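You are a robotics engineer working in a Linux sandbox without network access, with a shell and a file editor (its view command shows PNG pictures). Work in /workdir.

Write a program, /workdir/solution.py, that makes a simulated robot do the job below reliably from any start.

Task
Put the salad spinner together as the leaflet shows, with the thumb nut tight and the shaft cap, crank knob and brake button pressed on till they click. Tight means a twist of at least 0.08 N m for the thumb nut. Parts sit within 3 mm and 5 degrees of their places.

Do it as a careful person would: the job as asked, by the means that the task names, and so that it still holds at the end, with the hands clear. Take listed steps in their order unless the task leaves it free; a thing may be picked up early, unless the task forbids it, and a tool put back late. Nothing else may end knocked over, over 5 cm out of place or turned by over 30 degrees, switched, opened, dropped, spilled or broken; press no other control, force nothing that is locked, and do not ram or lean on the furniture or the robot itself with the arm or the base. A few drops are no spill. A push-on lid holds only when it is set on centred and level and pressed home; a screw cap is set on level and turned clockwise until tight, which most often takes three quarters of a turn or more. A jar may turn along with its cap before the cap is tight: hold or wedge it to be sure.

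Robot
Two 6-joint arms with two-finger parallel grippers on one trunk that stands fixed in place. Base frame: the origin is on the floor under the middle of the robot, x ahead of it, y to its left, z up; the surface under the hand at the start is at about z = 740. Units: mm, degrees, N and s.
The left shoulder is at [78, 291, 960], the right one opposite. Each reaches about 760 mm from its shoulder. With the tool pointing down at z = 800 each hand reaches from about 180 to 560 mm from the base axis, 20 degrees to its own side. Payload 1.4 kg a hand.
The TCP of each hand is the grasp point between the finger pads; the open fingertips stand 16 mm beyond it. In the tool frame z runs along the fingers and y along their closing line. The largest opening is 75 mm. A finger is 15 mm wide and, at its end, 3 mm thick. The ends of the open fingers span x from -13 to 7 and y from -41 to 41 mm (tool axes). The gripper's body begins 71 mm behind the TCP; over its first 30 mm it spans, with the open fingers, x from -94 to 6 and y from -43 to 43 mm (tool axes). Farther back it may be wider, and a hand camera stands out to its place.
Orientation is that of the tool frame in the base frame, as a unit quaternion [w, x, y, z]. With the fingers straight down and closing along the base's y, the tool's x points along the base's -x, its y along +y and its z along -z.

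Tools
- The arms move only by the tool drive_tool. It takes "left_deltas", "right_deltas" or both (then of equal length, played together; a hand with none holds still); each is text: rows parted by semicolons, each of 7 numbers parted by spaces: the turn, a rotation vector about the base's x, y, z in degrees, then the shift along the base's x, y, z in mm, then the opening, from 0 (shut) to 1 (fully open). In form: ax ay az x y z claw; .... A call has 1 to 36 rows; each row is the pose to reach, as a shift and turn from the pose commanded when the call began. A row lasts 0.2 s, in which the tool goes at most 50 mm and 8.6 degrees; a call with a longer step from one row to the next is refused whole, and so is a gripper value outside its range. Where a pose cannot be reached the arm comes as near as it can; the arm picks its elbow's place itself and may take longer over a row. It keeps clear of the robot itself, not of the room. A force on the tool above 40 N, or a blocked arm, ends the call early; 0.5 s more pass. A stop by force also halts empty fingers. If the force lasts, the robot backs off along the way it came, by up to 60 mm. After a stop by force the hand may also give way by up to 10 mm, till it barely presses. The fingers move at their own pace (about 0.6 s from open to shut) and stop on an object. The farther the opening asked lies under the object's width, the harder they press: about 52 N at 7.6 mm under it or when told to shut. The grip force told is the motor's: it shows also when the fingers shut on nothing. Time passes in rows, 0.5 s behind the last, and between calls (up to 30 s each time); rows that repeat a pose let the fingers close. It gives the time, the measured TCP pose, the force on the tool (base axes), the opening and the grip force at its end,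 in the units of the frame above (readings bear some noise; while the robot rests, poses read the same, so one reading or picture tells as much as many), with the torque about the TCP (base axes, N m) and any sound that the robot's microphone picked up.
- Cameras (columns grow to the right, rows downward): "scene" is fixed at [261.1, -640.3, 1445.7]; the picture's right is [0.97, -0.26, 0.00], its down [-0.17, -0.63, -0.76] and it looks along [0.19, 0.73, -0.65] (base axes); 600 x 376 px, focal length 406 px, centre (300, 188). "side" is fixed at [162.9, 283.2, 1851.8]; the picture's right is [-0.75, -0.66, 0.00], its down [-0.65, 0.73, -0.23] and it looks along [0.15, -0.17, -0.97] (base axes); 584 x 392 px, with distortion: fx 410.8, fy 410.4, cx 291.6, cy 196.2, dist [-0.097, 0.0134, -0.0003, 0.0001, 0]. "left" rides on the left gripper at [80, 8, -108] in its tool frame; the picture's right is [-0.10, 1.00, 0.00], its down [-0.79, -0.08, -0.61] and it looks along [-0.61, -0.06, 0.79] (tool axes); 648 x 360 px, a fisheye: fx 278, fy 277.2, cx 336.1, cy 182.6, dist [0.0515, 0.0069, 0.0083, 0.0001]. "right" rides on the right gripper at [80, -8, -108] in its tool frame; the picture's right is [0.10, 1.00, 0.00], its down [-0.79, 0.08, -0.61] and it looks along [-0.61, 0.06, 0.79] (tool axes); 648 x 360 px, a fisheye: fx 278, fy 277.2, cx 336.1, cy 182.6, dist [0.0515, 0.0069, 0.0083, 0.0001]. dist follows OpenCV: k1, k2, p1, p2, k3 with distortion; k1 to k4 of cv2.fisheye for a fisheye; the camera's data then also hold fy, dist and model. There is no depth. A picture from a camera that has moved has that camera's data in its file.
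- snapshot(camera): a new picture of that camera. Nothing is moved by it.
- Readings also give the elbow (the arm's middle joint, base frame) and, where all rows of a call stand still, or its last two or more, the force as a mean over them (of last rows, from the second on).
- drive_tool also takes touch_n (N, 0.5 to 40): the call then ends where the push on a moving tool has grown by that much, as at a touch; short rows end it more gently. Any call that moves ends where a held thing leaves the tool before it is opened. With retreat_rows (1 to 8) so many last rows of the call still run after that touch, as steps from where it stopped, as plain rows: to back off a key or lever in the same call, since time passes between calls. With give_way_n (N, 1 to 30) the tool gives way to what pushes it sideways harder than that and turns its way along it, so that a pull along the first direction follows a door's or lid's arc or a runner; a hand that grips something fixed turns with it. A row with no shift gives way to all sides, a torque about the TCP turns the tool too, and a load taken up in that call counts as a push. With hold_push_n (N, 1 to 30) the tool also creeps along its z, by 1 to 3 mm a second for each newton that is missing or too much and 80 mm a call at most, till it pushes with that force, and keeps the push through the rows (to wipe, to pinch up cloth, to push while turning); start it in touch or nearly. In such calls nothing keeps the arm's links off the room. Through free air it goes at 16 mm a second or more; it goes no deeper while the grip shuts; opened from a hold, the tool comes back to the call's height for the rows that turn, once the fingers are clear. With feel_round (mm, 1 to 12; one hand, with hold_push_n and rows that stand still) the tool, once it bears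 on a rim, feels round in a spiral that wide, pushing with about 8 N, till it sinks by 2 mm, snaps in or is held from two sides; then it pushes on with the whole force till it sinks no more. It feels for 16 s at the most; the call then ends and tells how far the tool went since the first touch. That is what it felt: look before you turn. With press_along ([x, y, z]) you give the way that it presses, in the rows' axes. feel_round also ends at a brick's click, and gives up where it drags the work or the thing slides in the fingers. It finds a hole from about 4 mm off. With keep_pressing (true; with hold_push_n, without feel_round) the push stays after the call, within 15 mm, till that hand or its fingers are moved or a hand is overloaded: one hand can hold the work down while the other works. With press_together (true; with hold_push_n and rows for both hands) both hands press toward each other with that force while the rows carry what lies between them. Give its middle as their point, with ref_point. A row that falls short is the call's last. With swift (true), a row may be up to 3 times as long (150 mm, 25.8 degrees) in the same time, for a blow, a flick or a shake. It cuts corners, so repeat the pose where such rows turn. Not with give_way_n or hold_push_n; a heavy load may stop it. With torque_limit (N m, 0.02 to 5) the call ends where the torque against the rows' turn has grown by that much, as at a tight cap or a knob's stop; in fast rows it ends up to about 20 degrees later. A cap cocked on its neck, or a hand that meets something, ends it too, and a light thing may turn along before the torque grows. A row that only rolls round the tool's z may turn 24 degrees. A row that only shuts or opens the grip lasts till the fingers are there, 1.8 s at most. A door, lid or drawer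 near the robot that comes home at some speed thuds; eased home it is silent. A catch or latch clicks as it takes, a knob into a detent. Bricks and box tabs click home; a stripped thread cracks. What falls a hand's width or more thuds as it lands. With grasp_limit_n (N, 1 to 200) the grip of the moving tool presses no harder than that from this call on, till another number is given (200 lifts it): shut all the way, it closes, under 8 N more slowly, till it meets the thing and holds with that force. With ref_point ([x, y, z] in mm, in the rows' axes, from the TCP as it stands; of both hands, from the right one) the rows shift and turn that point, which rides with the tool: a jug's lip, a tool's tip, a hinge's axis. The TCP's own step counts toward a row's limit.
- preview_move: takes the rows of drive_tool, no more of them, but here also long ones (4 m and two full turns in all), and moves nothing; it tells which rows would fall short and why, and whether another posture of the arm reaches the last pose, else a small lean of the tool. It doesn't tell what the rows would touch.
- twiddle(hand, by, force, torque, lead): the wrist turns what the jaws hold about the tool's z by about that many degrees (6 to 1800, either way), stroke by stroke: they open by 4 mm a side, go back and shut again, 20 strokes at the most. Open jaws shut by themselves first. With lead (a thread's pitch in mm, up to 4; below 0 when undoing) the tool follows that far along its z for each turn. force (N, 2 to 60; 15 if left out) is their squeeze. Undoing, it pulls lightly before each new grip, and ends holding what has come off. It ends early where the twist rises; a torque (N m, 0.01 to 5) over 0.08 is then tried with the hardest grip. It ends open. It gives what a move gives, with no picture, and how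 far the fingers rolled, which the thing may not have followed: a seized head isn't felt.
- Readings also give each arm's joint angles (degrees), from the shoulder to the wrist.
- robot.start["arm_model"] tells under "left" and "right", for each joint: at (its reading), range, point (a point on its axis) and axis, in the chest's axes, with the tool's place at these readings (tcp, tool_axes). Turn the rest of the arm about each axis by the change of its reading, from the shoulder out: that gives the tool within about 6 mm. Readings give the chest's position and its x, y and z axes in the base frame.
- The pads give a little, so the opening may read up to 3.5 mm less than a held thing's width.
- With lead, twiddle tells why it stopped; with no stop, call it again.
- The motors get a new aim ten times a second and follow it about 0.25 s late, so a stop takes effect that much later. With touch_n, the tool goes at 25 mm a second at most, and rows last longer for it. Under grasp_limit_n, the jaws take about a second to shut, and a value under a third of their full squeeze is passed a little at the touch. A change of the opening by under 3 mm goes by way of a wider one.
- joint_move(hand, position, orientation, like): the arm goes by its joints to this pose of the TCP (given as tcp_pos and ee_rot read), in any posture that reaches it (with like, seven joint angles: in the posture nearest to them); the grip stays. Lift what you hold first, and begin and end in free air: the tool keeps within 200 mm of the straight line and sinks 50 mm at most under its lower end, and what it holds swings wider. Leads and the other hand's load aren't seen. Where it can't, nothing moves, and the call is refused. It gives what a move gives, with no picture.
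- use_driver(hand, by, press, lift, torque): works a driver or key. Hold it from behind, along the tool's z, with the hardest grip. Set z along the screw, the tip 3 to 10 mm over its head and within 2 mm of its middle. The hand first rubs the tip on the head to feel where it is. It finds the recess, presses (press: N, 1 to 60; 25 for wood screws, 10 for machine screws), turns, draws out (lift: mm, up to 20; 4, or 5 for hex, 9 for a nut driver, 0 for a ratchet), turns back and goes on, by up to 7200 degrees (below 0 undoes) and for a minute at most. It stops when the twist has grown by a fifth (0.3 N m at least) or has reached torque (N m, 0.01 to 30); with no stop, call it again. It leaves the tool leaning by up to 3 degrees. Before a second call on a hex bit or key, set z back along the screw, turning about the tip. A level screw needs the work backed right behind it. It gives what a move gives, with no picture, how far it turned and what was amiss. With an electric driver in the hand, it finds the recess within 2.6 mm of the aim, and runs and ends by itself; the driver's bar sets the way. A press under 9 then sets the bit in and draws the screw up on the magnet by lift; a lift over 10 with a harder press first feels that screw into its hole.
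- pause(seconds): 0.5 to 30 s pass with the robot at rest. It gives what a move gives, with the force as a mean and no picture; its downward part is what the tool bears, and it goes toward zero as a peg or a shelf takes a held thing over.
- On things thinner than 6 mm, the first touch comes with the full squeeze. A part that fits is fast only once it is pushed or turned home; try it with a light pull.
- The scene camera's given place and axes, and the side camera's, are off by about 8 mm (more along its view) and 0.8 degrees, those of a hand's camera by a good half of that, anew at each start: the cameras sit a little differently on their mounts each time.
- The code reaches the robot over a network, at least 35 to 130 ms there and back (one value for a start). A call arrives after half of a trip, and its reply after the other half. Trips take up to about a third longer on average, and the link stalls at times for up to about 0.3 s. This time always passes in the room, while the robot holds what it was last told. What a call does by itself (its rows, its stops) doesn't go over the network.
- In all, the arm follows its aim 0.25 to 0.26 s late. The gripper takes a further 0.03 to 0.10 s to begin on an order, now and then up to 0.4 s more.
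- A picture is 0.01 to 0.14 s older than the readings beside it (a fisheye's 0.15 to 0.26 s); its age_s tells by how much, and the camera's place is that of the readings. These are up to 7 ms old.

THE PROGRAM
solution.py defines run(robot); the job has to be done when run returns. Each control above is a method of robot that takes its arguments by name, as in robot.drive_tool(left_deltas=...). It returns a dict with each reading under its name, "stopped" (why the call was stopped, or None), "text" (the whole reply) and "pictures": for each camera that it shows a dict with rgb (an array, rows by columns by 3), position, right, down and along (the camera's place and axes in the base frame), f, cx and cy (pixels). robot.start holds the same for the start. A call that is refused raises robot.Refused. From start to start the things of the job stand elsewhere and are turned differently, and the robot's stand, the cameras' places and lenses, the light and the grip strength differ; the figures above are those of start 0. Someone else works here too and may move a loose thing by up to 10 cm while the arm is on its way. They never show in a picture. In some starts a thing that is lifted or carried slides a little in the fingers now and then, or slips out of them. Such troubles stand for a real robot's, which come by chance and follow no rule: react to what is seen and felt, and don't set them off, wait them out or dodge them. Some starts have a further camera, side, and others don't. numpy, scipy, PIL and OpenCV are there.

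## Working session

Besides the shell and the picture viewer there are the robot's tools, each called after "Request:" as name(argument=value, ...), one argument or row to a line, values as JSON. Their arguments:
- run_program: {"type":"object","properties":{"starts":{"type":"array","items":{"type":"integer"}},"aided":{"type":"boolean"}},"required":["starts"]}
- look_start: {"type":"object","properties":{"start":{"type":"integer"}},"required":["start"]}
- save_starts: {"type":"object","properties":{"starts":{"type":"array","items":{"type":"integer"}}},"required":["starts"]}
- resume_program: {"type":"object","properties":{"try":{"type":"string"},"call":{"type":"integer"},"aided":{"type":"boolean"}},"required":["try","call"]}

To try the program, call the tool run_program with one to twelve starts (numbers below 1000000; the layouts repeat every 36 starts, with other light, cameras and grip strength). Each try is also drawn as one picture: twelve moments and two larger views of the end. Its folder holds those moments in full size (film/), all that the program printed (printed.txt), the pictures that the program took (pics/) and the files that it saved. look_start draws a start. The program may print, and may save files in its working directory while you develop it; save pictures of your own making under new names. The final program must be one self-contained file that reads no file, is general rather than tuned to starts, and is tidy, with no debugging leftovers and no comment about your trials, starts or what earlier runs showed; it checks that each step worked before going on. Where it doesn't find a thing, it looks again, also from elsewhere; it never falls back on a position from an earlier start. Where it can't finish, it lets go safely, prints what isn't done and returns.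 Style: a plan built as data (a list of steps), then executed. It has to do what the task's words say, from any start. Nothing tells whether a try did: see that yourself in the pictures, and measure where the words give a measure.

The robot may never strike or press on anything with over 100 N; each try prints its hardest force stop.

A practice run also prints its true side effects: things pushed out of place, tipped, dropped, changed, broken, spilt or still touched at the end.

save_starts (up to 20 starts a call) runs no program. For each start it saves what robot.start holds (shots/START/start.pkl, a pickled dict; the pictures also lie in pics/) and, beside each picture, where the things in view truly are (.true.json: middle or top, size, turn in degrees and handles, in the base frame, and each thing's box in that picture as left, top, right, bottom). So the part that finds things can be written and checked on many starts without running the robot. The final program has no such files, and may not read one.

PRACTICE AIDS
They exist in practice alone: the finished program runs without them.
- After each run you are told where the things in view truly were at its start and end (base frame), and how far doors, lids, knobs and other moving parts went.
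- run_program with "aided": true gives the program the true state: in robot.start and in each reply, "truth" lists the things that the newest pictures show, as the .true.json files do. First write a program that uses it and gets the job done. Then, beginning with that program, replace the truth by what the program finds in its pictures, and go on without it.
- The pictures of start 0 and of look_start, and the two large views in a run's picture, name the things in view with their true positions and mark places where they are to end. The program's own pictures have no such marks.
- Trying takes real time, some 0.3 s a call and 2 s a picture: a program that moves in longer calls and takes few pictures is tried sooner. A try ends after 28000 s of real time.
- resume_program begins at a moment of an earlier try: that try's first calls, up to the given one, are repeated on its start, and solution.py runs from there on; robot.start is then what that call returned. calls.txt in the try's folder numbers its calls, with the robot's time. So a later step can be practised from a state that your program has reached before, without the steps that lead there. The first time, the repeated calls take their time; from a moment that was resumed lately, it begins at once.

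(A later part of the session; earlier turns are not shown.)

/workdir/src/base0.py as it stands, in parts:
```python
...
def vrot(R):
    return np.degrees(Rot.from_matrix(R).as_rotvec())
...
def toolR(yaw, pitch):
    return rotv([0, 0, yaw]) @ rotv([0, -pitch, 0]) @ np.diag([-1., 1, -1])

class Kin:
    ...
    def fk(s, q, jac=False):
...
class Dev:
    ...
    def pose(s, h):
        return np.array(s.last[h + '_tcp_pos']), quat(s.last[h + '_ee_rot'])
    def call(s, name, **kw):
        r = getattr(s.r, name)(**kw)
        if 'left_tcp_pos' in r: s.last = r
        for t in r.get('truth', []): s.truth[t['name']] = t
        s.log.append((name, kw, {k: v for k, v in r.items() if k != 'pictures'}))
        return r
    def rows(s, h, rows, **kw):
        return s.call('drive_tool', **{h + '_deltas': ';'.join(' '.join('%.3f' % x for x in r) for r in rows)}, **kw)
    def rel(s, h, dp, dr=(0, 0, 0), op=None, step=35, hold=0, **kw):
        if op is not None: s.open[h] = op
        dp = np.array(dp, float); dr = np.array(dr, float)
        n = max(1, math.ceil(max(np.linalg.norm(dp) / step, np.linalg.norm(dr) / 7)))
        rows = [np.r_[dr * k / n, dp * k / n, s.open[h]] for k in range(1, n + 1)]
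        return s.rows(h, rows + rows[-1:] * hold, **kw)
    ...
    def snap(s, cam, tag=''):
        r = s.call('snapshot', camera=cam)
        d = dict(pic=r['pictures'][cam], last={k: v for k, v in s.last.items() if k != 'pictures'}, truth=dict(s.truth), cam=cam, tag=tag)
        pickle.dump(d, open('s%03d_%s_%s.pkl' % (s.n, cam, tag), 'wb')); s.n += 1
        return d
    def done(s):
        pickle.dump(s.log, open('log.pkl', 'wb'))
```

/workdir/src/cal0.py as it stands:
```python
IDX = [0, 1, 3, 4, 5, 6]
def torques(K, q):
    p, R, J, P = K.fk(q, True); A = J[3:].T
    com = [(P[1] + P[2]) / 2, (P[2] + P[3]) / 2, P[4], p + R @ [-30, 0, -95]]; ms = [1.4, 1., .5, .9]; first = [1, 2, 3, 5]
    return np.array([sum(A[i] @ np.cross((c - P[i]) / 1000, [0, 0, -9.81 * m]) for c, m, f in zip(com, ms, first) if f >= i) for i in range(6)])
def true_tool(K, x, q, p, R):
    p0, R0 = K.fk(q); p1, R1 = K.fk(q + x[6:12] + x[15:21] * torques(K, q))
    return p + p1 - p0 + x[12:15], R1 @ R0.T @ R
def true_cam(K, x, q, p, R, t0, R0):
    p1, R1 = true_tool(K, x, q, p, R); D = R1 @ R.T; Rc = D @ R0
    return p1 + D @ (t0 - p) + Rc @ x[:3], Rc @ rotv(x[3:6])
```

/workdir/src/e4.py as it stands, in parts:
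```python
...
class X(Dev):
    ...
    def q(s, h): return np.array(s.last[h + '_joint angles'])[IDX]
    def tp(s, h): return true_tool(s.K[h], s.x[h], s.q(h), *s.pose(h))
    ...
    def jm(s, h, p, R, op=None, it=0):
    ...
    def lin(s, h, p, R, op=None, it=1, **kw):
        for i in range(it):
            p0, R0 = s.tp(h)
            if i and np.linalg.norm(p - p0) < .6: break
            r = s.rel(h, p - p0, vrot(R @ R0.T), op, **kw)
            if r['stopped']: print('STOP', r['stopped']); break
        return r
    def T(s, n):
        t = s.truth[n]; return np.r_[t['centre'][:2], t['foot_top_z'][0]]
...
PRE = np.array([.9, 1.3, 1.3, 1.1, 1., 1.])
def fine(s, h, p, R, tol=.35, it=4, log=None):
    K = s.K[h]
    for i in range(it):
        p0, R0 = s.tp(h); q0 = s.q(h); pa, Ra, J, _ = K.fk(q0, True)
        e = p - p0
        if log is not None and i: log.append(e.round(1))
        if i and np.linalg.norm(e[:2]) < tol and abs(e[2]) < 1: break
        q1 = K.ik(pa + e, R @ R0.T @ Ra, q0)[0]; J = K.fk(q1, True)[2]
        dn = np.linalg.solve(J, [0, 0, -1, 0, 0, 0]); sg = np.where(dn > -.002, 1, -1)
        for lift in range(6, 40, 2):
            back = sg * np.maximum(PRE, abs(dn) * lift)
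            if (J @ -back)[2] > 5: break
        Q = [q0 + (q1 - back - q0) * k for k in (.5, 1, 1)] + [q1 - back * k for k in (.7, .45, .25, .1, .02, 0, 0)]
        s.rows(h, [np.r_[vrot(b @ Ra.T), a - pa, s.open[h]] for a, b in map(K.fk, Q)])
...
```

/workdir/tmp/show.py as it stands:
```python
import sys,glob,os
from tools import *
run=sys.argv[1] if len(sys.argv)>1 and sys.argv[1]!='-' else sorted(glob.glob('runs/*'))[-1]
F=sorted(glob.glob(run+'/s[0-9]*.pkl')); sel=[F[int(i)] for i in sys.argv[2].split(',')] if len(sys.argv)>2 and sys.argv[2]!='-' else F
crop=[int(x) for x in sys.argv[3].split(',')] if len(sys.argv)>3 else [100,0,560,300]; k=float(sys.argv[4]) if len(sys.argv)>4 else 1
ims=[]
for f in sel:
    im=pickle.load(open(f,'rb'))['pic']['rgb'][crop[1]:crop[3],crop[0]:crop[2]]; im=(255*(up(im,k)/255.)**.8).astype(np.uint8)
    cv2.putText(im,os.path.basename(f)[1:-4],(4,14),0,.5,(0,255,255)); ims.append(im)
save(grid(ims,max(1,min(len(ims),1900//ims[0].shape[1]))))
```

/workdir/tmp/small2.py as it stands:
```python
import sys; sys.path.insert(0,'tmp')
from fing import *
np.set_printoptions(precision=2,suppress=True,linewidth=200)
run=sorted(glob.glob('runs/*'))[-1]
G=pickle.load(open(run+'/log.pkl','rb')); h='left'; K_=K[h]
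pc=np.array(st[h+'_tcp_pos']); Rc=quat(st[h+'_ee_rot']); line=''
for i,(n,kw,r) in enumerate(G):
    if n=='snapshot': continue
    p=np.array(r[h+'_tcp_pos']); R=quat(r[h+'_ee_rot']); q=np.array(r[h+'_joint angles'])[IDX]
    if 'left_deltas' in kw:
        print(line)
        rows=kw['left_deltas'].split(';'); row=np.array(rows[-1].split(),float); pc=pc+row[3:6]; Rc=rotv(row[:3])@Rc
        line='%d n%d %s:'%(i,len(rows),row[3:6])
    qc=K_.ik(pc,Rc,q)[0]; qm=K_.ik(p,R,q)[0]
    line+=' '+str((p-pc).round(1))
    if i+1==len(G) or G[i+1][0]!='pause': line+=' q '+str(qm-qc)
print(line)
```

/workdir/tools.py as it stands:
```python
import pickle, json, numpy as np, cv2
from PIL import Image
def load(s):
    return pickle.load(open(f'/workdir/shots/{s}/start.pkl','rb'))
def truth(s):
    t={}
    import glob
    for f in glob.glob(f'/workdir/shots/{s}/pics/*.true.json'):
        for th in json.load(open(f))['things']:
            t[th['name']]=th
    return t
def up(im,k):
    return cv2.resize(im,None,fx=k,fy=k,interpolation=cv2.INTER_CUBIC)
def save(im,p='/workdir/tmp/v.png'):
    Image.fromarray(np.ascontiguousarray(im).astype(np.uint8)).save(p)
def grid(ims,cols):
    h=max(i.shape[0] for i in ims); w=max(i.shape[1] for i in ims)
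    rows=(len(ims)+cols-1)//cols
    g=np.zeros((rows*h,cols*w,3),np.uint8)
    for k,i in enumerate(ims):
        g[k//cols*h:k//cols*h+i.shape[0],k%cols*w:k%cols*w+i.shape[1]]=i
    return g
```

View /workdir/runs/014_start0/film.png

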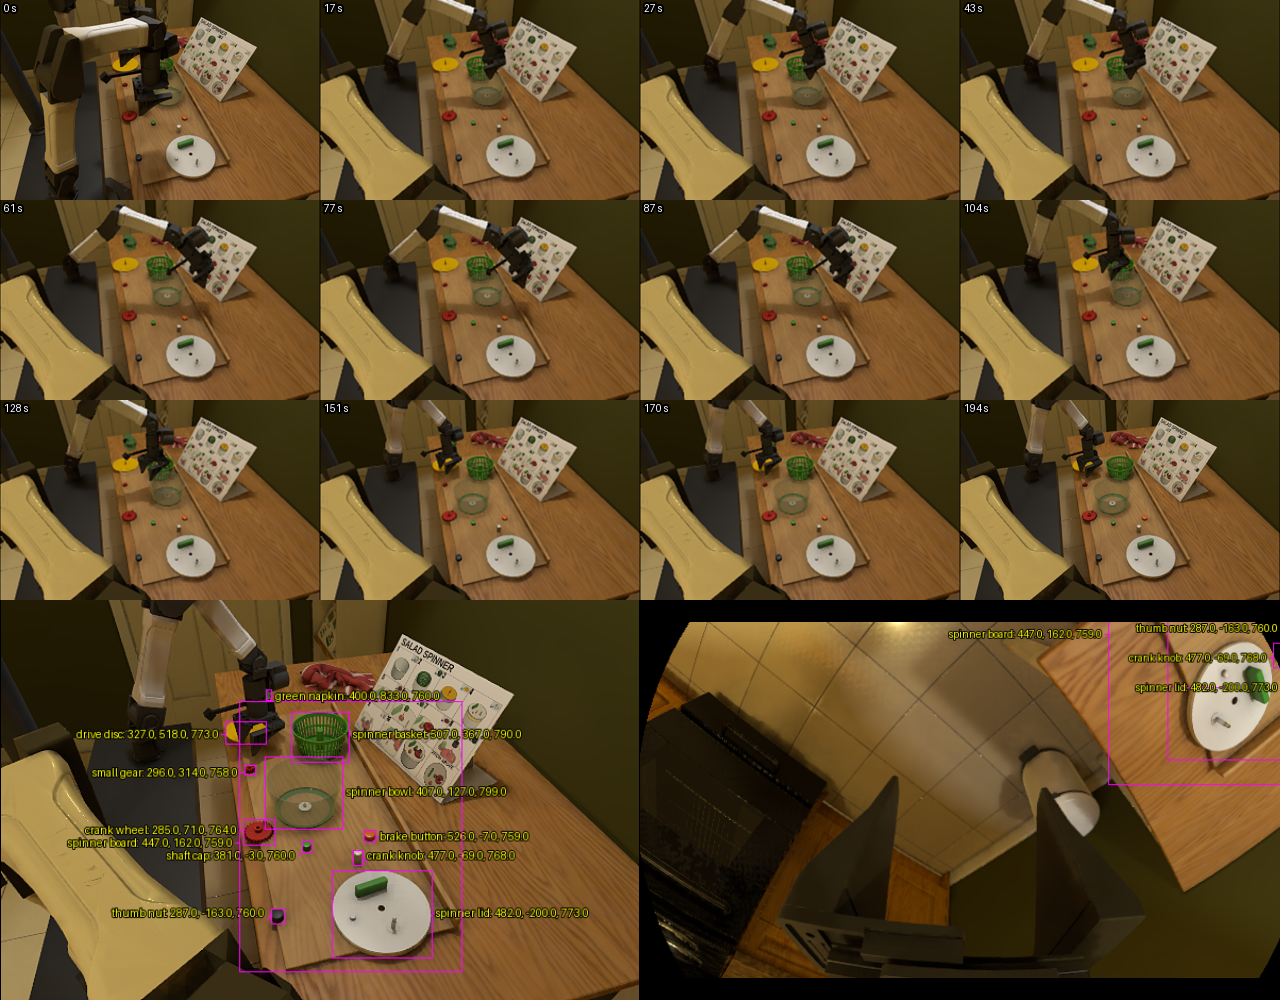

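```bash
cd /workdir && python tmp/small2.py | cut -c1-150 | head -45; python - <<'EOF'
import pickle
G=pickle.load(open('runs/014_start0/log.pkl','rb'))
prev=None
for i,(n,kw,r) in enumerate(G):
    b=[t for t in r.get('truth',[]) if 'bowl' in t['name']]
    if b and (b[0]['centre'],b[0]['yaw'])!=prev: prev=(b[0]['centre'],b[0]['yaw']); print(i,r['time'],prev,r['left_tcp_pos'],r['stopped'],r.get('heard'))
print(G[5][2]['text'])
print({k:v for k,v in G[5][2].items() if k not in('truth','text')})
EOF
```

```text
 [0.  0.2 0. ] q [-0.03 -0.02  0.02 -0.    0.   -0.03]
1 n8 [213.64 -14.32 -91.13]: [-1.5  0.3  2.3] q [ 0.02 -0.59  0.41  0.03  0.    0.04]
2 n10 [ 1.65 -0.23 -2.55]: [0.6 0.8 2.8] q [-0.14 -0.43  0.13 -0.14 -0.19 -0.41]
3 n10 [-2.09 -0.37 -0.38]: [0.1 0.6 2.3] q [-0.17 -0.45  0.27 -0.19 -0.27 -0.03]
4 n10 [0.49 0.08 0.42]: [0.1 0.2 1.4] q [-0.02 -0.39  0.36 -0.34 -0.   -0.14]
5 n10 [-0.03  0.35  0.83]: [0.7 0.1 2.9] q [-0.03 -0.45  0.15 -0.24  0.06  0.09]
6 n10 [ 0.38  1.19 -1.42]: [0.6 0.8 4. ] q [-0.19 -0.65  0.22 -0.19 -0.25 -0.21]
7 n10 [ 0.2  -0.64 -1.11]: [-0.   0.7  2.3] q [-0.07 -0.49  0.34 -0.22 -0.07 -0.32]
8 n10 [0.58 0.09 1.7 ]: [1.2 1.2 3. ] q [-0.23 -0.35 -0.03 -0.08 -0.23 -0.32]
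9 n10 [-1.17 -0.44 -0.57]: [-0.2  0.6  2.4] q [-0.15 -0.66  0.58 -0.44 -0.27 -0.08]
10 n10 [-1.59 -0.49  0.45]: [0.3 0.8 2.4] q [-0.16 -0.37  0.1  -0.05 -0.24 -0.3 ]
11 n10 [-0.62 -0.24 -0.01]: [0.1 1.6 2.1] q [-0.22 -0.5   0.37 -0.21 -0.09 -0.11]
12 n10 [ 0.28 -0.83  0.3 ]: [1.2 0.7 3.4] q [-0.18 -0.4  -0.03 -0.09 -0.19 -0.27]
13 n10 [-1.12  0.86 -1.24]: [0.4 1.7 2.5] q [-0.33 -0.35  0.01  0.09 -0.41 -0.33]
14 n10 [ 2.74 -1.93  0.73]: [-0.4  1.4  1.6] q [-0.18 -0.37  0.23  0.02 -0.1  -0.08]
15 n10 [0.86 0.22 1.  ]: [1.  0.9 3.9] q [-0.26 -0.61  0.21 -0.28 -0.41 -0.33]
16 n10 [-1.42  0.58 -2.1 ]: [-0.3  1.   2.1] q [-0.12 -0.39  0.18  0.02 -0.07 -0.1 ]
17 n10 [ 1.26 -0.18  1.55]: [1.  1.6 2.8] q [-0.26 -0.36 -0.01 -0.01 -0.23 -0.43]
18 n4 [ 0.  0. -8.]: [0.7 0.1 2.2] q [-0.07 -0.2  -0.14  0.07 -0.2  -0.36]
19 n4 [ 0.  0. -8.]: [1.  1.6 2.8] q [-0.32 -0.3  -0.11  0.12 -0.36 -0.34]
20 n6 [118.09 -99.7   22.81]: [0.8 1.9 3.2] q [-0.2  -0.35  0.02  0.06 -0.1  -0.32]
21 n10 [ 0.26 -0.37 -0.2 ]: [0.5 1.  2.3] q [-0.07 -0.26  0.06 -0.04  0.08 -0.08]
22 n10 [0.25 0.88 0.92]: [1.2 2.3 4. ] q [-0.24 -0.5   0.25 -0.22 -0.06 -0.26]
23 n10 [-0.69 -1.22 -1.6 ]: [0.3 1.6 2.6] q [-0.22 -0.44  0.35 -0.17 -0.33 -0.28]
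24 n10 [0.96 0.59 1.27]: [1.  1.1 4.2] q [-0.2  -0.47  0.17 -0.22 -0.27 -0.1 ]
25 n10 [ 0.21  1.53 -1.49]: [0.7 1.4 3. ] q [-0.19 -0.54  0.56 -0.51 -0.14  0.05]
26 n10 [ 0.36 -0.25  1.12]: [-0.3  1.3  2.2] q [-0.14 -0.26 -0.05  0.35 -0.17 -0.15]
27 n10 [1.   0.03 0.74]: [0.7 1.4 4. ] q [-0.27 -0.55  0.37 -0.31 -0.52 -0.34]
28 n10 [-1.09  0.03 -1.5 ]: [1.2 0.9 4.5] q [-0.24 -0.58  0.42 -0.56 -0.52 -0.24]
29 n10 [-3.44 -0.54 -0.63]: [0.5 1.4 3. ] q [-0.28 -0.54  0.51 -0.41 -0.58 -0.27]
30 n10 [ 0.77 -0.62  1.3 ]: [1.6 0.  2.9] q [-0.06  0.04 -0.55  0.19 -0.   -0.07]
31 n10 [-1.14  1.36  0.17]: [0.8 1.  2.5] q [-0.1  -0.23  0.   -0.06 -0.   -0.2 ]
32 n10 [ 0.72 -0.9   0.34]: [0.2 3.  1.7] q [-0.27 -0.35  0.24  0.09 -0.06 -0.12]
33 n10 [ 2.68 -2.98  0.78]: [0.8 2.8 3.4] q [-0.3  -0.45  0.17  0.02 -0.15 -0.29]
34 n10 [-0.69  0.13 -1.48]: [0.3 1.5 0.3] q [-0.21 -0.25  0.46 -0.37 -0.31 -0.19]
35 n10 [0.53 1.27 3.04]: [0.7 1.6 4.2] q [-0.25 -0.48  0.14 -0.04 -0.4  -0.37]
36 n10 [-0.4  -0.07 -3.82]: [1.2 0.9 2.9] q [-0.19 -0.13 -0.27  0.13 -0.33 -0.26]
37 n4 [ 0.  0. -8.]: [0.8 1.  3.2] q [-0.19 -0.23 -0.19  0.19 -0.32 -0.24]
38 n4 [ 0.  0. -8.]: [0.1 0.9 1.6] q [-0.11 -0.31  0.31 -0.19 -0.17 -0.23]
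39 n12 [-218.82  143.14  -13.14]: [ 0.4 -0.2 -1.9] q [ 0.11  0.22  0.1  -0.36  0.1  -0.38]
40 n10 [-0.84  0.72  2.77]: [1.  0.4 1.7] q [-0.23 -0.24 -0.06 -0.08 -0.35 -0.27]
41 n10 [-0.56 -0.46 -3.47]: [0.2 1.3 2. ] q [-0.31 -0.58  0.36 -0.25 -0.26 -0.24]
42 n10 [ 0.79 -1.01 -0.41]: [1.5 0.5 3. ] q [-0.27 -0.38 -0.16  0.01 -0.34 -0.22]
43 n10 [-1.3   0.76 -0.96]: [0.7 0.8 2. ] q [-0.17 -0.42  0.12 -0.14 -0.09 -0.16]
44 n10 [1.76 0.76 0.96]: [0.7 0.4 1.6] q [-0.21 -0.03 -0.3   0.26 -0.34 -0.36]
0 4.0 ([492.0, 162.0, 799.0], -90.0) [287.3, 170.1, 996.8] None None
58 148.7 ([407.0, 127.0, 799.0], -180.0) [299.4, 402.3, 795.3] None None
time: 16.8
left_tcp_pos: [501.7, 155.5, 906.9]
left_ee_rot: [0.2, 0.137, 0.969, -0.042]
left_contact_force: [-0.9, 0.3, -0.6]
left_torque: [-0.01, -0.02, -0.02]
left_width: 74.9
left_grip_force: 0.1
left_joint angles: [17.6, 32.0, 0.0, 80.7, 43.8, 89.0, 1.7]
left_elbow: [211.5, 250.6, 1184.9]
right_tcp_pos: [198.6, -530.0, 998.6]
right_ee_rot: [0.017, 0.42, 0.907, 0.002]
right_contact_force: [0.8, -0.1, -0.3]
right_torque: [-0.01, -0.01, -0.04]
right_width: 74.9
right_grip_force: 0.0
right_joint angles: [-58.3, 7.4, 0.0, 92.2, 78.8, 88.7, -8.6]
right_elbow: [87.7, -343.5, 1221.5]
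left joints allow a turn about the tool's z of: [120.0, -120.0]
chest position: [0.1, -0.1, 960.0]
chest axes: [[1.0, 0.0, 0.0], [0.0, 1.0, 0.0], [0.0, 0.0, 1.0]]
{'stopped': None, 'time': 16.8, 'left_tcp_pos': [501.7, 155.5, 906.9], 'left_ee_rot': [0.2, 0.137, 0.969, -0.042], 'left_contact_force': [-0.9, 0.3, -0.6], 'left_torque': [-0.01, -0.02, -0.02], 'left_width': 74.9, 'left_grip_force': 0.1, 'left_joint angles': [17.6, 32.0, 0.0, 80.7, 43.8, 89.0, 1.7], 'left_elbow': [211.5, 250.6, 1184.9], 'right_tcp_pos': [198.6, -530.0, 998.6], 'right_ee_rot': [0.017, 0.42, 0.907, 0.002], 'right_contact_force': [0.8, -0.1, -0.3], 'right_torque': [-0.01, -0.01, -0.04], 'right_width': 74.9, 'right_grip_force': 0.0, 'right_joint angles': [-58.3, 7.4, 0.0, 92.2, 78.8, 88.7, -8.6], 'right_elbow': [87.7, -343.5, 1221.5], "left joints allow a turn about the tool's z of": [120.0, -120.0], 'chest position': [0.1, -0.1, 960.0], 'chest axes': [[1.0, 0.0, 0.0], [0.0, 1.0, 0.0], [0.0, 0.0, 1.0]]}
```

```bash
cd /workdir
cat > src/e11.py <<'EOF'
def run(robot):
    D = X(robot); L, R = 'left', 'right'
    D.jm(R, [200, -520, 1000.], toolR(-50, 0))
    D.jm(L, [500, 160, 930.], toolR(-18, 20))
    def rec(tag, f, n, step=(0, 0, 0)):
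        P = []
        for i in range(n): f(i); P.append(D.pose(L)[0] - np.array(step) * i)
        P = np.array(P); P -= P.mean(0); print(tag, 'sd', P.std(0).round(2), 'diff', np.diff(P, axis=0).std(0).round(2), P[:, 1].round(1))
    rec('zero1', lambda i: D.rows(L, [[0] * 6 + [1]]), 8)
    rec('zero10', lambda i: D.rows(L, [[0] * 6 + [1]] * 10), 8)
    K = D.K[L]; q0 = D.q(L); pa, Ra = K.fk(q0)
    def jr(A, v=np.ones(6)): D.rows(L, [np.r_[vrot(b @ Ra.T), a - pa, 1] for a, b in (K.fk(q0 + v * x) for x in A)])
    v = np.array([.6, 1, 1, -.8, .8, .8])
    rec('dither', lambda i: jr([1.2, -1.05, .9, -.8, .7, -.6, .5, -.4, .3, -.2, .1, 0], v), 8)
    rec('dither2', lambda i: jr(np.repeat([.9, -.75, .6, -.5, .4, -.3, .2, 0], 2), v), 8)
    rec('fast', lambda i: jr([2, 2, 0], v), 8)
    rec('slow', lambda i: jr([2, 2] + list(np.linspace(2, 0, 25)), v), 8)
    rec('slow+hold', lambda i: jr([2, 2] + list(np.linspace(2, 0, 10)) + [0] * 15, v), 8)
    rec('down2', lambda i: D.rel(L, [0, 0, -2]), 10, (0, 0, -2))
    rec('down2slow', lambda i: D.rel(L, [0, 0, -2], step=.4), 10, (0, 0, -2))
    D.done()
EOF
cat src/base0.py src/cal0.py src/e4.py src/e11.py > solution.py
```

```text
(no output)
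```

Request:
run_program(
  starts=[0],
  aided=true,
)

```text
start 0: the program ran to its end; ended at 220 s after 78 calls; force stops 0; side effects: none; picture: runs/015_start0/film.png
truly, at the start (base frame, mm): spinner basket middle [507.0, 367.0, 790.0], turned -90.0 degrees; drive disc middle [327.0, 518.0, 773.0], turned -177.0 degrees; spinner lid middle [482.0, -200.0, 773.0], turned -83.0 degrees; small gear middle [296.0, 314.0, 758.0], turned 37.0 degrees; crank wheel middle [285.0, 71.0, 764.0], turned 42.0 degrees; shaft cap middle [381.0, -3.0, 760.0], turned 55.0 degrees; thumb nut middle [287.0, -163.0, 760.0], turned 10.0 degrees; crank knob middle [477.0, -69.0, 768.0], turned 129.0 degrees; brake button middle [526.0, -7.0, 759.0], turned -41.0 degrees; spinner bowl middle [492.0, 162.0, 799.0], turned -90.0 degrees; spinner board middle [447.0, 162.0, 759.0], turned -90.0 degrees
truly, at the end (base frame, mm): spinner basket middle [507.0, 367.0, 790.0], turned -90.0 degrees; drive disc middle [327.0, 518.0, 773.0], turned -177.0 degrees; spinner lid middle [482.0, -200.0, 773.0], turned -83.0 degrees; small gear middle [296.0, 314.0, 758.0], turned 37.0 degrees; crank wheel middle [285.0, 71.0, 764.0], turned 42.0 degrees; shaft cap middle [381.0, -3.0, 760.0], turned 55.0 degrees; thumb nut middle [287.0, -163.0, 760.0], turned 10.0 degrees; crank knob middle [477.0, -69.0, 768.0], turned 129.0 degrees; brake button middle [526.0, -7.0, 759.0], turned -41.0 degrees; spinner bowl middle [492.0, 162.0, 799.0], turned -90.0 degrees; spinner board middle [447.0, 162.0, 759.0], turned -90.0 degrees; spinner leaflet middle [785.0, 289.0, 873.0], turned -77.0 degrees
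zero1 sd [0.   0.05 0.05] diff [0.   0.03 0.03] [-0.  -0.  -0.  -0.  -0.   0.1  0.1  0.1]
zero10 sd [0.05 0.11 0.11] diff [0.03 0.05 0.05] [-0.2 -0.1 -0.1  0.   0.   0.1  0.1  0.1]
dither sd [0.41 0.54 0.89] diff [0.54 0.86 1.6 ] [ 0.7 -0.2  0.2 -0.7  0.2 -0.3 -0.6  0.9]
dither2 sd [0.31 0.8  1.18] diff [0.43 1.14 1.94] [-0.4  0.1 -0.1 -0.1 -1.6  0.6  1.4  0.3]
fast sd [0.72 0.45 0.73] diff [0.63 0.87 1.08] [-0.1  0.8 -0.8  0.3 -0.2 -0.4  0.2  0. ]
slow sd [0.55 0.54 0.83] diff [0.82 0.94 1.4 ] [-0.  -0.9  0.5 -0.8  0.5  0.4  0.4  0.2]
slow+hold sd [0.38 0.4  0.64] diff [0.61 0.75 0.82] [ 0.5 -0.7  0.2 -0.2  0.6 -0.2  0.2 -0.1]
down2 sd [0.53 0.52 1.21] diff [0.6  0.66 0.97] [-0.2 -1.3 -0.2  0.2  0.6 -0.   0.5  0.3 -0.   0.3]
down2slow sd [0.42 0.24 0.5 ] diff [0.51 0.41 0.84] [ 0.  -0.4  0.2  0.1 -0.1 -0.2  0.  -0.4  0.4  0.1]
```

```bash
cd /workdir
sed -i 's/q1 = K.ik(pa + e, R @ R0.T @ Ra, q0)\[0\]/q1 = K.ik(pa + e * (.7 if i else 1), R @ R0.T @ Ra, q0)[0]/; s/tol=.35, it=4/tol=.6, it=6/; s/abs(e\[2\]) < 1:/abs(e[2]) < 2:/' src/e4.py
cat > src/e12.py <<'EOF'
def run(robot):
    D = X(robot); L, R = 'left', 'right'
    D.snap('side'); n = 'thumb nut'
    S = np.r_[D.T('crank wheel')[:2], 752]; print(S)
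    g = np.array((0, 0, 10)); Rt = toolR(-62, 22); c = D.T(n) + [0, 0, 10]
    D.jm(L, np.r_[(c - Rt @ g)[:2], 890], Rt, .6); D.lin(L, c - Rt @ g + [0, 0, 20], Rt); D.fine(L, c - Rt @ g, Rt)
    D.rel(L, [0, 0, 0], op=0, grasp_limit_n=20); D.rel(L, [0, 0, 160], step=25)
    Rt = toolR(25, 22); p = S + [0, 0, 130 + 10 + 6] - Rt @ g
    D.jm(L, p + [0, 0, 15], Rt); D.fine(L, p, Rt); D.snap(L, 'over')
    def say(t):
        p, _ = D.tp(L); r = D.last; T = D.truth
        print(t, len(D.log), p.round(1), r['left_contact_force'], r['left_torque'][2], r['stopped'], r.get('heard'), r['left_width'], T[n]['centre'], T[n]['yaw'], T[n]['tilt'], T['crank wheel']['yaw'], T['spinner lid']['yaw'])
    say('over')
    D.fine(L, D.tp(L)[0] + np.r_[S[:2] - D.T(n)[:2], 0], Rt); say('over2'); D.snap(L, 'over2')
    D.rel(L, [0, 0, -16], step=2, touch_n=5); say('touch'); D.snap(L, 'touch')
    for k in range(4):
        ref = list(D.tp(L)[1] @ g)
        D.rows(L, [[0, 0, -8 * i, 0, 0, 0, 0] for i in range(1, 11)], hold_push_n=3, press_along=[0, 0, -1], ref_point=ref, torque_limit=.12); say('turn')
        D.rel(L, [0, 0, 0], op=.45); say('open')
        D.rows(L, [[0, 0, 8 * i, 0, 0, 0, .45] for i in range(1, 11)], ref_point=list(D.tp(L)[1] @ g))
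        D.fine(L, np.r_[S[:2], D.truth[n]['centre'][2] + 2] - Rt @ g, Rt); say('back')
        D.rel(L, [0, 0, 0], op=0)
    D.snap(L)
    D.done()
EOF
cat src/base0.py src/cal0.py src/e4.py src/e12.py > solution.py
```

```text
(no output)
```

Request:
resume_program(
  try="runs/011_start0",
  call=183,
  aided=true,
)

```text
start 0: the program crashed; ended at 262 s after 28 calls; force stops 0; side effects: sp bowl tipped; sp nut on the floor; sp cap is still touched; picture: runs/016_start0/film.png
truly, at the start (base frame, mm): spinner basket middle [507.0, 367.0, 790.0], turned -90.0 degrees; drive disc middle [327.0, 518.0, 773.0], turned -177.0 degrees; spinner lid middle [482.0, -200.0, 773.0], turned -83.0 degrees; small gear middle [296.0, 314.0, 758.0], turned 37.0 degrees; crank wheel middle [285.0, 71.0, 764.0], turned 42.0 degrees; shaft cap middle [381.0, -3.0, 760.0], turned 55.0 degrees; thumb nut middle [287.0, -163.0, 760.0], turned 10.0 degrees; crank knob middle [477.0, -69.0, 768.0], turned 129.0 degrees; brake button middle [526.0, -7.0, 759.0], turned -41.0 degrees; spinner bowl middle [492.0, 162.0, 799.0], turned -90.0 degrees; spinner board middle [447.0, 162.0, 759.0], turned -90.0 degrees
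truly, at the end (base frame, mm): spinner basket middle [543.0, 143.0, 833.0], turned -97.0 degrees; spinner lid middle [585.0, 131.0, 877.0], turned -9.0 degrees; small gear middle [583.0, 131.0, 874.0], turned 58.0 degrees; crank wheel middle [619.0, 125.0, 846.0], turned 64.0 degrees; shaft cap middle [593.0, 128.0, 884.0], turned 73.0 degrees; thumb nut middle [105.0, -227.0, 8.0], turned -13.0 degrees; crank knob middle [477.0, -69.0, 768.0], turned 129.0 degrees; brake button middle [526.0, -7.0, 759.0], turned -41.0 degrees; spinner bowl middle [543.0, 143.0, 835.0], turned -93.0 degrees; spinner leaflet middle [785.0, 289.0, 873.0], turned -77.0 degrees; spinner board middle [447.0, 162.0, 759.0], turned -90.0 degrees
[536. 149. 752.]
over 13 [532.4 147.6 906.5] [-0.3, -0.2, 0.4] -0.01 None None 23.2 [536.0, 150.0, 898.0] 97.0 1 63.0 -15.0
over2 19 [531.9 145.7 908. ] [0.3, 0.1, -0.6] -0.01 None None 23.1 [536.0, 148.0, 899.0] 96.0 1 63.0 -15.0
touch 21 [532.1 146.3 904.6] [-0.1, 0.2, -0.1] 0.01 stopped in row 3 (left hand): the force on the tool changed by as much as was asked; the commanded pose now lies on the row's line, as far along as the tool got None 23.1 [536.0, 148.0, 896.0] 96.0 1 63.0 -15.0
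turn 23 [533.3 148.6 897. ] [-3.8, 1.5, 2.4] 0.09 None None 23.1 [535.0, 145.0, 890.0] 17.0 4 63.0 -15.0
open 24 [533.9 148.  888. ] [0.1, -0.7, 0.7] 0.01 None None 34.5 [538.0, 128.0, 873.0] -22.0 90 68.0 -15.0
Traceback (most recent call last):
  File "solution.py", line 185, in run
    D.fine(L, np.r_[S[:2], D.truth[n]['centre'][2] + 2] - Rt @ g, Rt); say('back')
    ~~~~~~^^^^^^^^^^^^^^^^^^^^^^^^^^^^^^^^^^^^^^^^^^^^^^^^^^^^^^^^^^^
  File "solution.py", line 163, in fine
    s.rows(h, [np.r_[vrot(b @ Ra.T), a - pa, s.open[h]] for a, b in map(K.fk, Q)])
    ~~~~~~^^^^^^^^^^^^^^^^^^^^^^^^^^^^^^^^^^^^^^^^^^^^^^^^^^^^^^^^^^^^^^^^^^^^^^^^
  File "solution.py", line 60, in rows
    return s.call('drive_tool', **{h + '_deltas': ';'.join(' '.join('%.3f' % x for x in r) for r in rows)}, **kw)
           ~~~~~~^^^^^^^^^^^^^^^^^^^^^^^^^^^^^^^^^^^^^^^^^^^^^^^^^^^^^^^^^^^^^^^^^^^^^^^^^^^^^^^^^^^^^^^^^^^^^^^^
  File "solution.py", line 54, in call
    r = getattr(s.r, name)(**kw)
Refused: row 1 steps farther than a row can; nothing moved
```

```bash
cd /workdir
python tmp/show.py runs/016_start0 1,2,3 200,20,480,230 2.2
```

```text
(no output)
```

View /workdir/tmp/v.png

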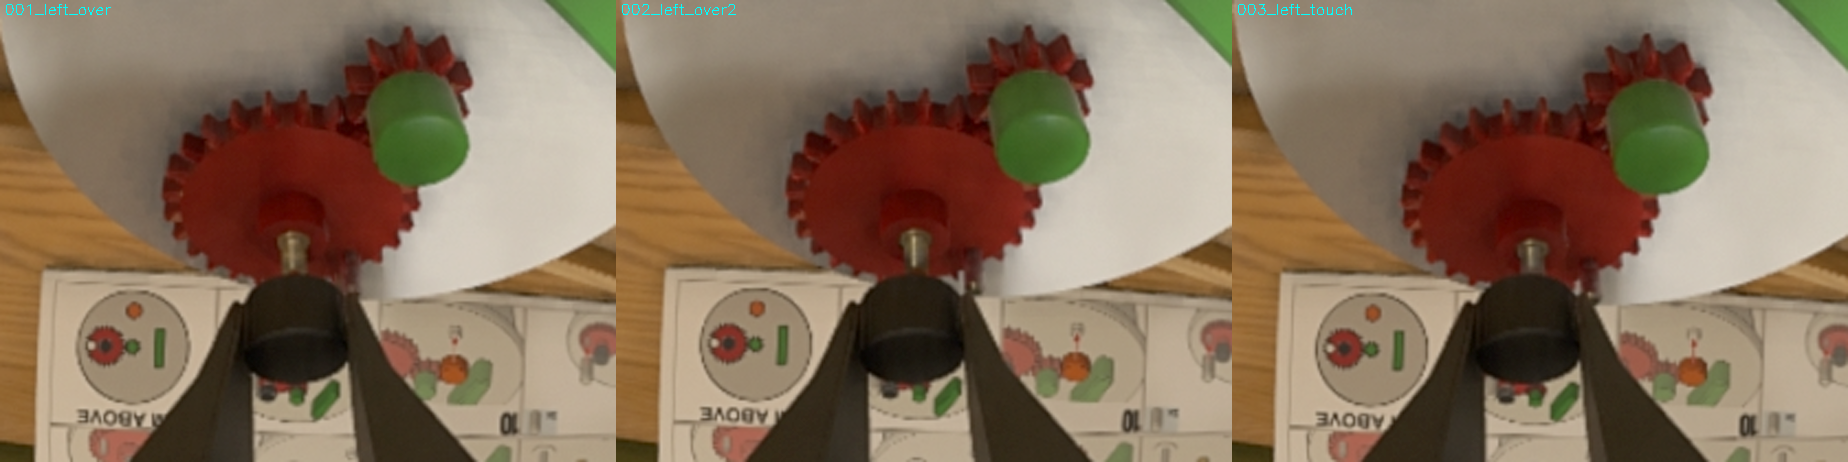

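```bash
cd /workdir && cat > src/e12.py <<'EOF'
def run(robot):
    D = X(robot); L, R = 'left', 'right'
    D.snap('side'); n = 'thumb nut'
    S = np.r_[D.T('crank wheel')[:2], 752]; print(S)
    g = np.array((0, 0, 10)); Rt = toolR(-62, 22); c = D.T(n) + [0, 0, 10]
    D.jm(L, np.r_[(c - Rt @ g)[:2], 890], Rt, .6); D.lin(L, c - Rt @ g + [0, 0, 20], Rt); D.fine(L, c - Rt @ g, Rt)
    D.rel(L, [0, 0, 0], op=0, grasp_limit_n=20); D.rel(L, [0, 0, 160], step=25)
    Rt = toolR(25, 22); p = S + [0, 0, 130 + 10 + 4] - Rt @ g
    D.jm(L, p + [0, 0, 15], Rt); D.fine(L, p, Rt)
    def say(t):
        p, _ = D.tp(L); r = D.last; T = D.truth
        extra = [l for l in r['text'].split('\n') if not l.startswith(('time', 'left_', 'right_', 'chest', 'left joints', 'right joints'))]
        print(t, len(D.log), p.round(1), r['left_contact_force'], r['left_torque'][2], extra, r['left_width'], T[n]['centre'], T[n]['yaw'], T[n]['tilt'], T['crank wheel']['centre'])
    say('over')
    D.fine(L, D.tp(L)[0] + np.r_[S[:2] - D.T(n)[:2], 0] * .7, Rt); say('over2')
    dn = dict(press_along=[0, 0, -1])
    D.rows(L, [[0] * 7] * 8, hold_push_n=3, **dn); say('push')
    D.rows(L, [[0] * 7] * 4, hold_push_n=8, feel_round=4, **dn); say('feel'); D.snap(L, 'feel')
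    for k in range(6):
        ref = list(D.tp(L)[1] @ g)
        D.rows(L, [[0, 0, -4 * i, 0, 0, 0, 0] for i in range(1, 5)], hold_push_n=4, ref_point=ref, torque_limit=.12, **dn); say('turn')
    D.snap(L, 'turned')
    D.rel(L, [0, 0, 0], op=.45); say('open')
    D.snap(L)
    D.done()
EOF
cat src/base0.py src/cal0.py src/e4.py src/e12.py > solution.py
```

```text
(no output)
```

Request:
resume_program(
  try="runs/011_start0",
  call=183,
  aided=true,
)

```text
start 0: the program ran to its end; ended at 276 s after 29 calls; force stops 0; side effects: sp wheel is still touched; picture: runs/017_start0/film.png
truly, at the start (base frame, mm): spinner basket middle [507.0, 367.0, 790.0], turned -90.0 degrees; drive disc middle [327.0, 518.0, 773.0], turned -177.0 degrees; spinner lid middle [482.0, -200.0, 773.0], turned -83.0 degrees; small gear middle [296.0, 314.0, 758.0], turned 37.0 degrees; crank wheel middle [285.0, 71.0, 764.0], turned 42.0 degrees; shaft cap middle [381.0, -3.0, 760.0], turned 55.0 degrees; thumb nut middle [287.0, -163.0, 760.0], turned 10.0 degrees; crank knob middle [477.0, -69.0, 768.0], turned 129.0 degrees; brake button middle [526.0, -7.0, 759.0], turned -41.0 degrees; spinner bowl middle [492.0, 162.0, 799.0], turned -90.0 degrees; spinner board middle [447.0, 162.0, 759.0], turned -90.0 degrees
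truly, at the end (base frame, mm): spinner basket middle [492.0, 162.0, 798.0], turned -97.0 degrees; spinner lid middle [492.0, 161.0, 860.0], turned -15.0 degrees; small gear middle [493.0, 161.0, 856.0], turned 26.0 degrees; crank wheel middle [536.0, 149.0, 863.0], turned 63.0 degrees; shaft cap middle [493.0, 161.0, 871.0], turned 80.0 degrees; thumb nut middle [536.0, 149.0, 886.0], turned 4.0 degrees; crank knob middle [477.0, -69.0, 768.0], turned 129.0 degrees; brake button middle [526.0, -7.0, 759.0], turned -41.0 degrees; spinner bowl middle [493.0, 162.0, 799.0], turned -90.0 degrees; spinner board middle [447.0, 162.0, 759.0], turned -90.0 degrees; spinner leaflet middle [785.0, 289.0, 873.0], turned -77.0 degrees
[536. 149. 752.]
over 15 [533.  147.9 905.7] [-1.3, 0.4, -0.1] 0.01 [] 23.0 [536.0, 150.0, 897.0] 97.0 1 [536.0, 149.0, 863.0]
over2 17 [533.  147.6 906.8] [0.0, 0.3, 0.1] 0.03 [] 23.0 [537.0, 150.0, 898.0] 97.0 1 [536.0, 149.0, 863.0]
push 18 [532.8 147.6 894.3] [2.1, 0.1, 3.8] 0.09 [] 23.0 [536.0, 149.0, 886.0] 97.0 0 [536.0, 149.0, 863.0]
feel 19 [532.8 148.7 889.4] [0.4, -0.9, 8.9] 0.09 ['the left tool went since the first touch: [0.6, 0.2, -2.3]'] 23.3 [537.0, 149.0, 886.0] 97.0 0 [537.0, 149.0, 863.0]
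turn 21 [532.4 149.5 889.8] [0.4, -0.7, 6.8] 0.03 [] 23.1 [537.0, 149.0, 886.0] 83.0 0 [537.0, 149.0, 863.0]
turn 22 [532.7 150.8 890.2] [-0.5, -0.4, 6.5] 0.12 [] 23.0 [537.0, 149.0, 886.0] 67.0 0 [537.0, 149.0, 863.0]
turn 23 [532.7 151.4 889.6] [-1.6, 0.7, 6.6] 0.06 [] 23.0 [537.0, 149.0, 886.0] 52.0 0 [537.0, 149.0, 863.0]
turn 24 [532.8 150.7 889.5] [-0.7, -0.7, 5.6] 0.03 [] 23.2 [537.0, 149.0, 886.0] 36.0 0 [537.0, 149.0, 863.0]
turn 25 [533.6 150.9 889.5] [-0.6, 1.2, 5.7] 0.05 [] 23.2 [537.0, 149.0, 886.0] 20.0 0 [537.0, 149.0, 863.0]
turn 26 [534.6 151.1 889.4] [-3.1, -0.1, 5.3] 0.06 [] 23.2 [537.0, 149.0, 886.0] 4.0 0 [537.0, 149.0, 863.0]
open 28 [527.8 153.7 877.3] [1.6, -0.2, 3.3] 0.0 [] 34.0 [536.0, 149.0, 886.0] 4.0 0 [536.0, 149.0, 863.0]
```

```bash
cd /workdir
cat >> src/e4.py <<'EOF'
def wxyz(R): x, y, z, w = Rot.from_matrix(R).as_quat(); return [w, x, y, z]
def sync(s, h, d=(0, 0, 0)):
    p, R = s.pose(h); return s.call('joint_move', hand=h, position=list(p + d), orientation=wxyz(R))
X.sync = sync
EOF
cat > src/e13.py <<'EOF'
def run(robot):
    D = X(robot); L, R = 'left', 'right'
    D.snap('side'); n = 'thumb nut'; D.open[L] = 0
    S = np.r_[D.T('crank wheel')[:2], 752]; g = np.array((0, 0, 10))
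    def say(t):
        p, _ = D.tp(L); r = D.last; T = D.truth
        extra = [l for l in r['text'].split('\n') if not l.startswith(('time', 'left_', 'right_', 'chest', 'left joints', 'right joints'))]
        print(t, len(D.log), r['time'], (p + _ @ g).round(1), r['left_contact_force'], r['left_torque'][2], extra, r['left_width'], T[n]['centre'], T[n]['yaw'], T[n]['tilt'], T['spinner lid']['yaw'])
    dn = dict(press_along=[0, 0, -1])
    say('start'); D.sync(L); say('sync')
    D.rel(L, [0, 0, 0], op=.5); say('open')
    for k in range(22):
        Rt = toolR(35, 22); p0, R0 = D.tp(L); c = np.r_[S[:2], D.truth[n]['centre'][2] + 2]
        if c[2] < 878 or D.truth[n]['tilt'] > 10: break
        w = vrot(Rt @ R0.T); d = c - p0 - R0 @ g
        D.rows(L, [np.r_[w * i / 13, d * min(i / 4, 1), .5] for i in range(1, 14)], ref_point=list(R0 @ g))
        D.lin(L, c - Rt @ g, Rt)
        D.rel(L, [0, 0, 0], op=0)
        r = D.rows(L, [[0, 0, -7.5 * i, 0, 0, 0, 0] for i in range(1, 13)], ref_point=list(D.tp(L)[1] @ g), torque_limit=.15); say('turn')
        D.sync(L); D.rel(L, [0, 0, 0], op=.5)
    D.snap(L)
    D.done()
EOF
cat src/base0.py src/cal0.py src/e4.py src/e13.py > solution.py
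```

```text
(no output)
```

Request:
resume_program(
  try="runs/017_start0",
  call=209,
  aided=true,
)

```text
start 0: the program ran to its end; ended at 511 s after 136 calls; force stops 0; side effects: none; picture: runs/018_start0/film.png
truly, at the start (base frame, mm): spinner basket middle [507.0, 367.0, 790.0], turned -90.0 degrees; drive disc middle [327.0, 518.0, 773.0], turned -177.0 degrees; spinner lid middle [482.0, -200.0, 773.0], turned -83.0 degrees; small gear middle [296.0, 314.0, 758.0], turned 37.0 degrees; crank wheel middle [285.0, 71.0, 764.0], turned 42.0 degrees; shaft cap middle [381.0, -3.0, 760.0], turned 55.0 degrees; thumb nut middle [287.0, -163.0, 760.0], turned 10.0 degrees; crank knob middle [477.0, -69.0, 768.0], turned 129.0 degrees; brake button middle [526.0, -7.0, 759.0], turned -41.0 degrees; spinner bowl middle [492.0, 162.0, 799.0], turned -90.0 degrees; spinner board middle [447.0, 162.0, 759.0], turned -90.0 degrees
truly, at the end (base frame, mm): spinner basket middle [493.0, 161.0, 798.0], turned -98.0 degrees; spinner lid middle [493.0, 161.0, 860.0], turned -17.0 degrees; small gear middle [493.0, 161.0, 856.0], turned 17.0 degrees; crank wheel middle [537.0, 147.0, 863.0], turned 69.0 degrees; shaft cap middle [493.0, 161.0, 871.0], turned 80.0 degrees; thumb nut middle [537.0, 147.0, 880.0], turned -152.0 degrees; crank knob middle [477.0, -69.0, 768.0], turned 129.0 degrees; brake button middle [526.0, -7.0, 759.0], turned -41.0 degrees; spinner bowl middle [493.0, 161.0, 799.0], turned -90.0 degrees; spinner board middle [447.0, 162.0, 759.0], turned -90.0 degrees; spinner leaflet middle [785.0, 289.0, 873.0], turned -77.0 degrees
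.  147.1 880.2] [-2.9, -0.1, 5.0] 0.02 [] 23.2 [537.0, 149.0, 886.0] 4.0 0 -15.0
sync 2 275.3 [537.1 147.5 882.1] [-2.0, -0.2, -0.4] -0.04 [] 23.2 [537.0, 149.0, 886.0] 4.0 0 -15.0
open 3 276.3 [536.  147.5 882.2] [-0.6, 0.2, -0.3] 0.0 [] 36.9 [537.0, 149.0, 886.0] 4.0 0 -15.0
turn 7 285.1 [536.3 153.  884. ] [-4.4, 1.0, -0.4] 0.08 [] 23.6 [539.0, 149.0, 887.0] -85.0 2 -16.0
turn 13 295.7 [536.5 152.5 884.1] [-4.6, 1.6, -1.7] 0.05 [] 23.5 [539.0, 149.0, 887.0] -175.0 3 -16.0
turn 19 306.6 [537.  151.9 884.2] [-3.9, 0.8, -1.8] -0.01 [] 23.3 [539.0, 149.0, 887.0] 97.0 3 -15.0
turn 25 317.2 [535.3 152.  883.9] [-3.7, 1.3, 0.3] 0.06 [] 23.5 [539.0, 150.0, 886.0] 8.0 2 -15.0
turn 31 327.9 [535.7 153.  883.8] [-4.9, 1.4, -0.9] 0.08 [] 23.5 [539.0, 149.0, 886.0] -81.0 2 -15.0
turn 37 338.6 [536.2 151.8 883.2] [-4.1, 0.8, -0.6] 0.01 [] 23.3 [539.0, 149.0, 886.0] -170.0 2 -15.0
turn 43 349.5 [537.1 152.8 883.8] [-5.9, 2.0, 0.5] 0.09 [] 23.3 [539.0, 149.0, 885.0] 101.0 2 -15.0
turn 49 360.4 [535.  151.4 882. ] [-6.9, 1.8, -1.8] 0.1 [] 23.7 [539.0, 148.0, 886.0] 12.0 2 -17.0
turn 55 371.3 [537.3 150.9 882.6] [-6.4, 0.5, -2.0] 0.08 [] 23.3 [539.0, 148.0, 886.0] -76.0 3 -17.0
turn 61 381.9 [537.7 150.4 881.4] [-1.0, 0.5, -2.2] 0.02 [] 23.5 [539.0, 148.0, 886.0] -165.0 3 -18.0
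turn 67 392.6 [538.5 149.5 881.9] [-6.8, 0.9, -1.0] 0.07 [] 23.2 [539.0, 147.0, 885.0] 106.0 3 -18.0
turn 73 403.0 [537.6 149.3 881.1] [-3.8, 0.4, -2.0] -0.01 [] 23.1 [539.0, 147.0, 885.0] 17.0 3 -18.0
turn 79 413.6 [537.1 150.2 881. ] [-3.6, 0.6, -2.2] 0.01 [] 23.2 [539.0, 147.0, 885.0] -72.0 3 -19.0
turn 85 424.2 [537.6 148.6 880.9] [-3.4, 1.3, -1.3] 0.01 [] 22.7 [537.0, 147.0, 885.0] -161.0 3 -20.0
turn 91 434.8 [537.5 149.3 880.2] [-3.3, -0.1, -2.1] 0.07 [] 23.1 [539.0, 147.0, 884.0] 110.0 3 -19.0
turn 97 445.6 [537.4 148.4 880.2] [-7.0, 1.3, -1.4] 0.02 [] 23.1 [539.0, 148.0, 884.0] 21.0 3 -18.0
turn 103 456.1 [537.5 148.6 881.6] [-6.2, 0.9, -2.2] 0.05 [] 23.1 [539.0, 148.0, 884.0] -67.0 3 -18.0
turn 109 466.8 [538.2 151.  879. ] [-1.3, 1.2, 0.4] 0.05 [] 23.3 [539.0, 148.0, 884.0] -157.0 3 -18.0
turn 115 477.4 [537.8 149.  879.8] [-2.5, 1.5, -0.9] 0.07 [] 23.3 [539.0, 147.0, 884.0] 114.0 3 -18.0
turn 121 488.1 [538.3 151.3 879.3] [5.5, -0.4, 0.0] 0.0 [] 23.4 [540.0, 148.0, 883.0] 25.0 3 -18.0
turn 127 498.5 [538.3 151.1 880.5] [-7.3, 0.3, -1.9] 0.06 [] 23.4 [539.0, 148.0, 883.0] -64.0 3 -18.0
turn 133 509.2 [538.4 150.6 880.2] [5.4, -1.0, 1.6] 0.06 [] 23.2 [539.0, 147.0, 882.0] -152.0 3 -17.0
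```

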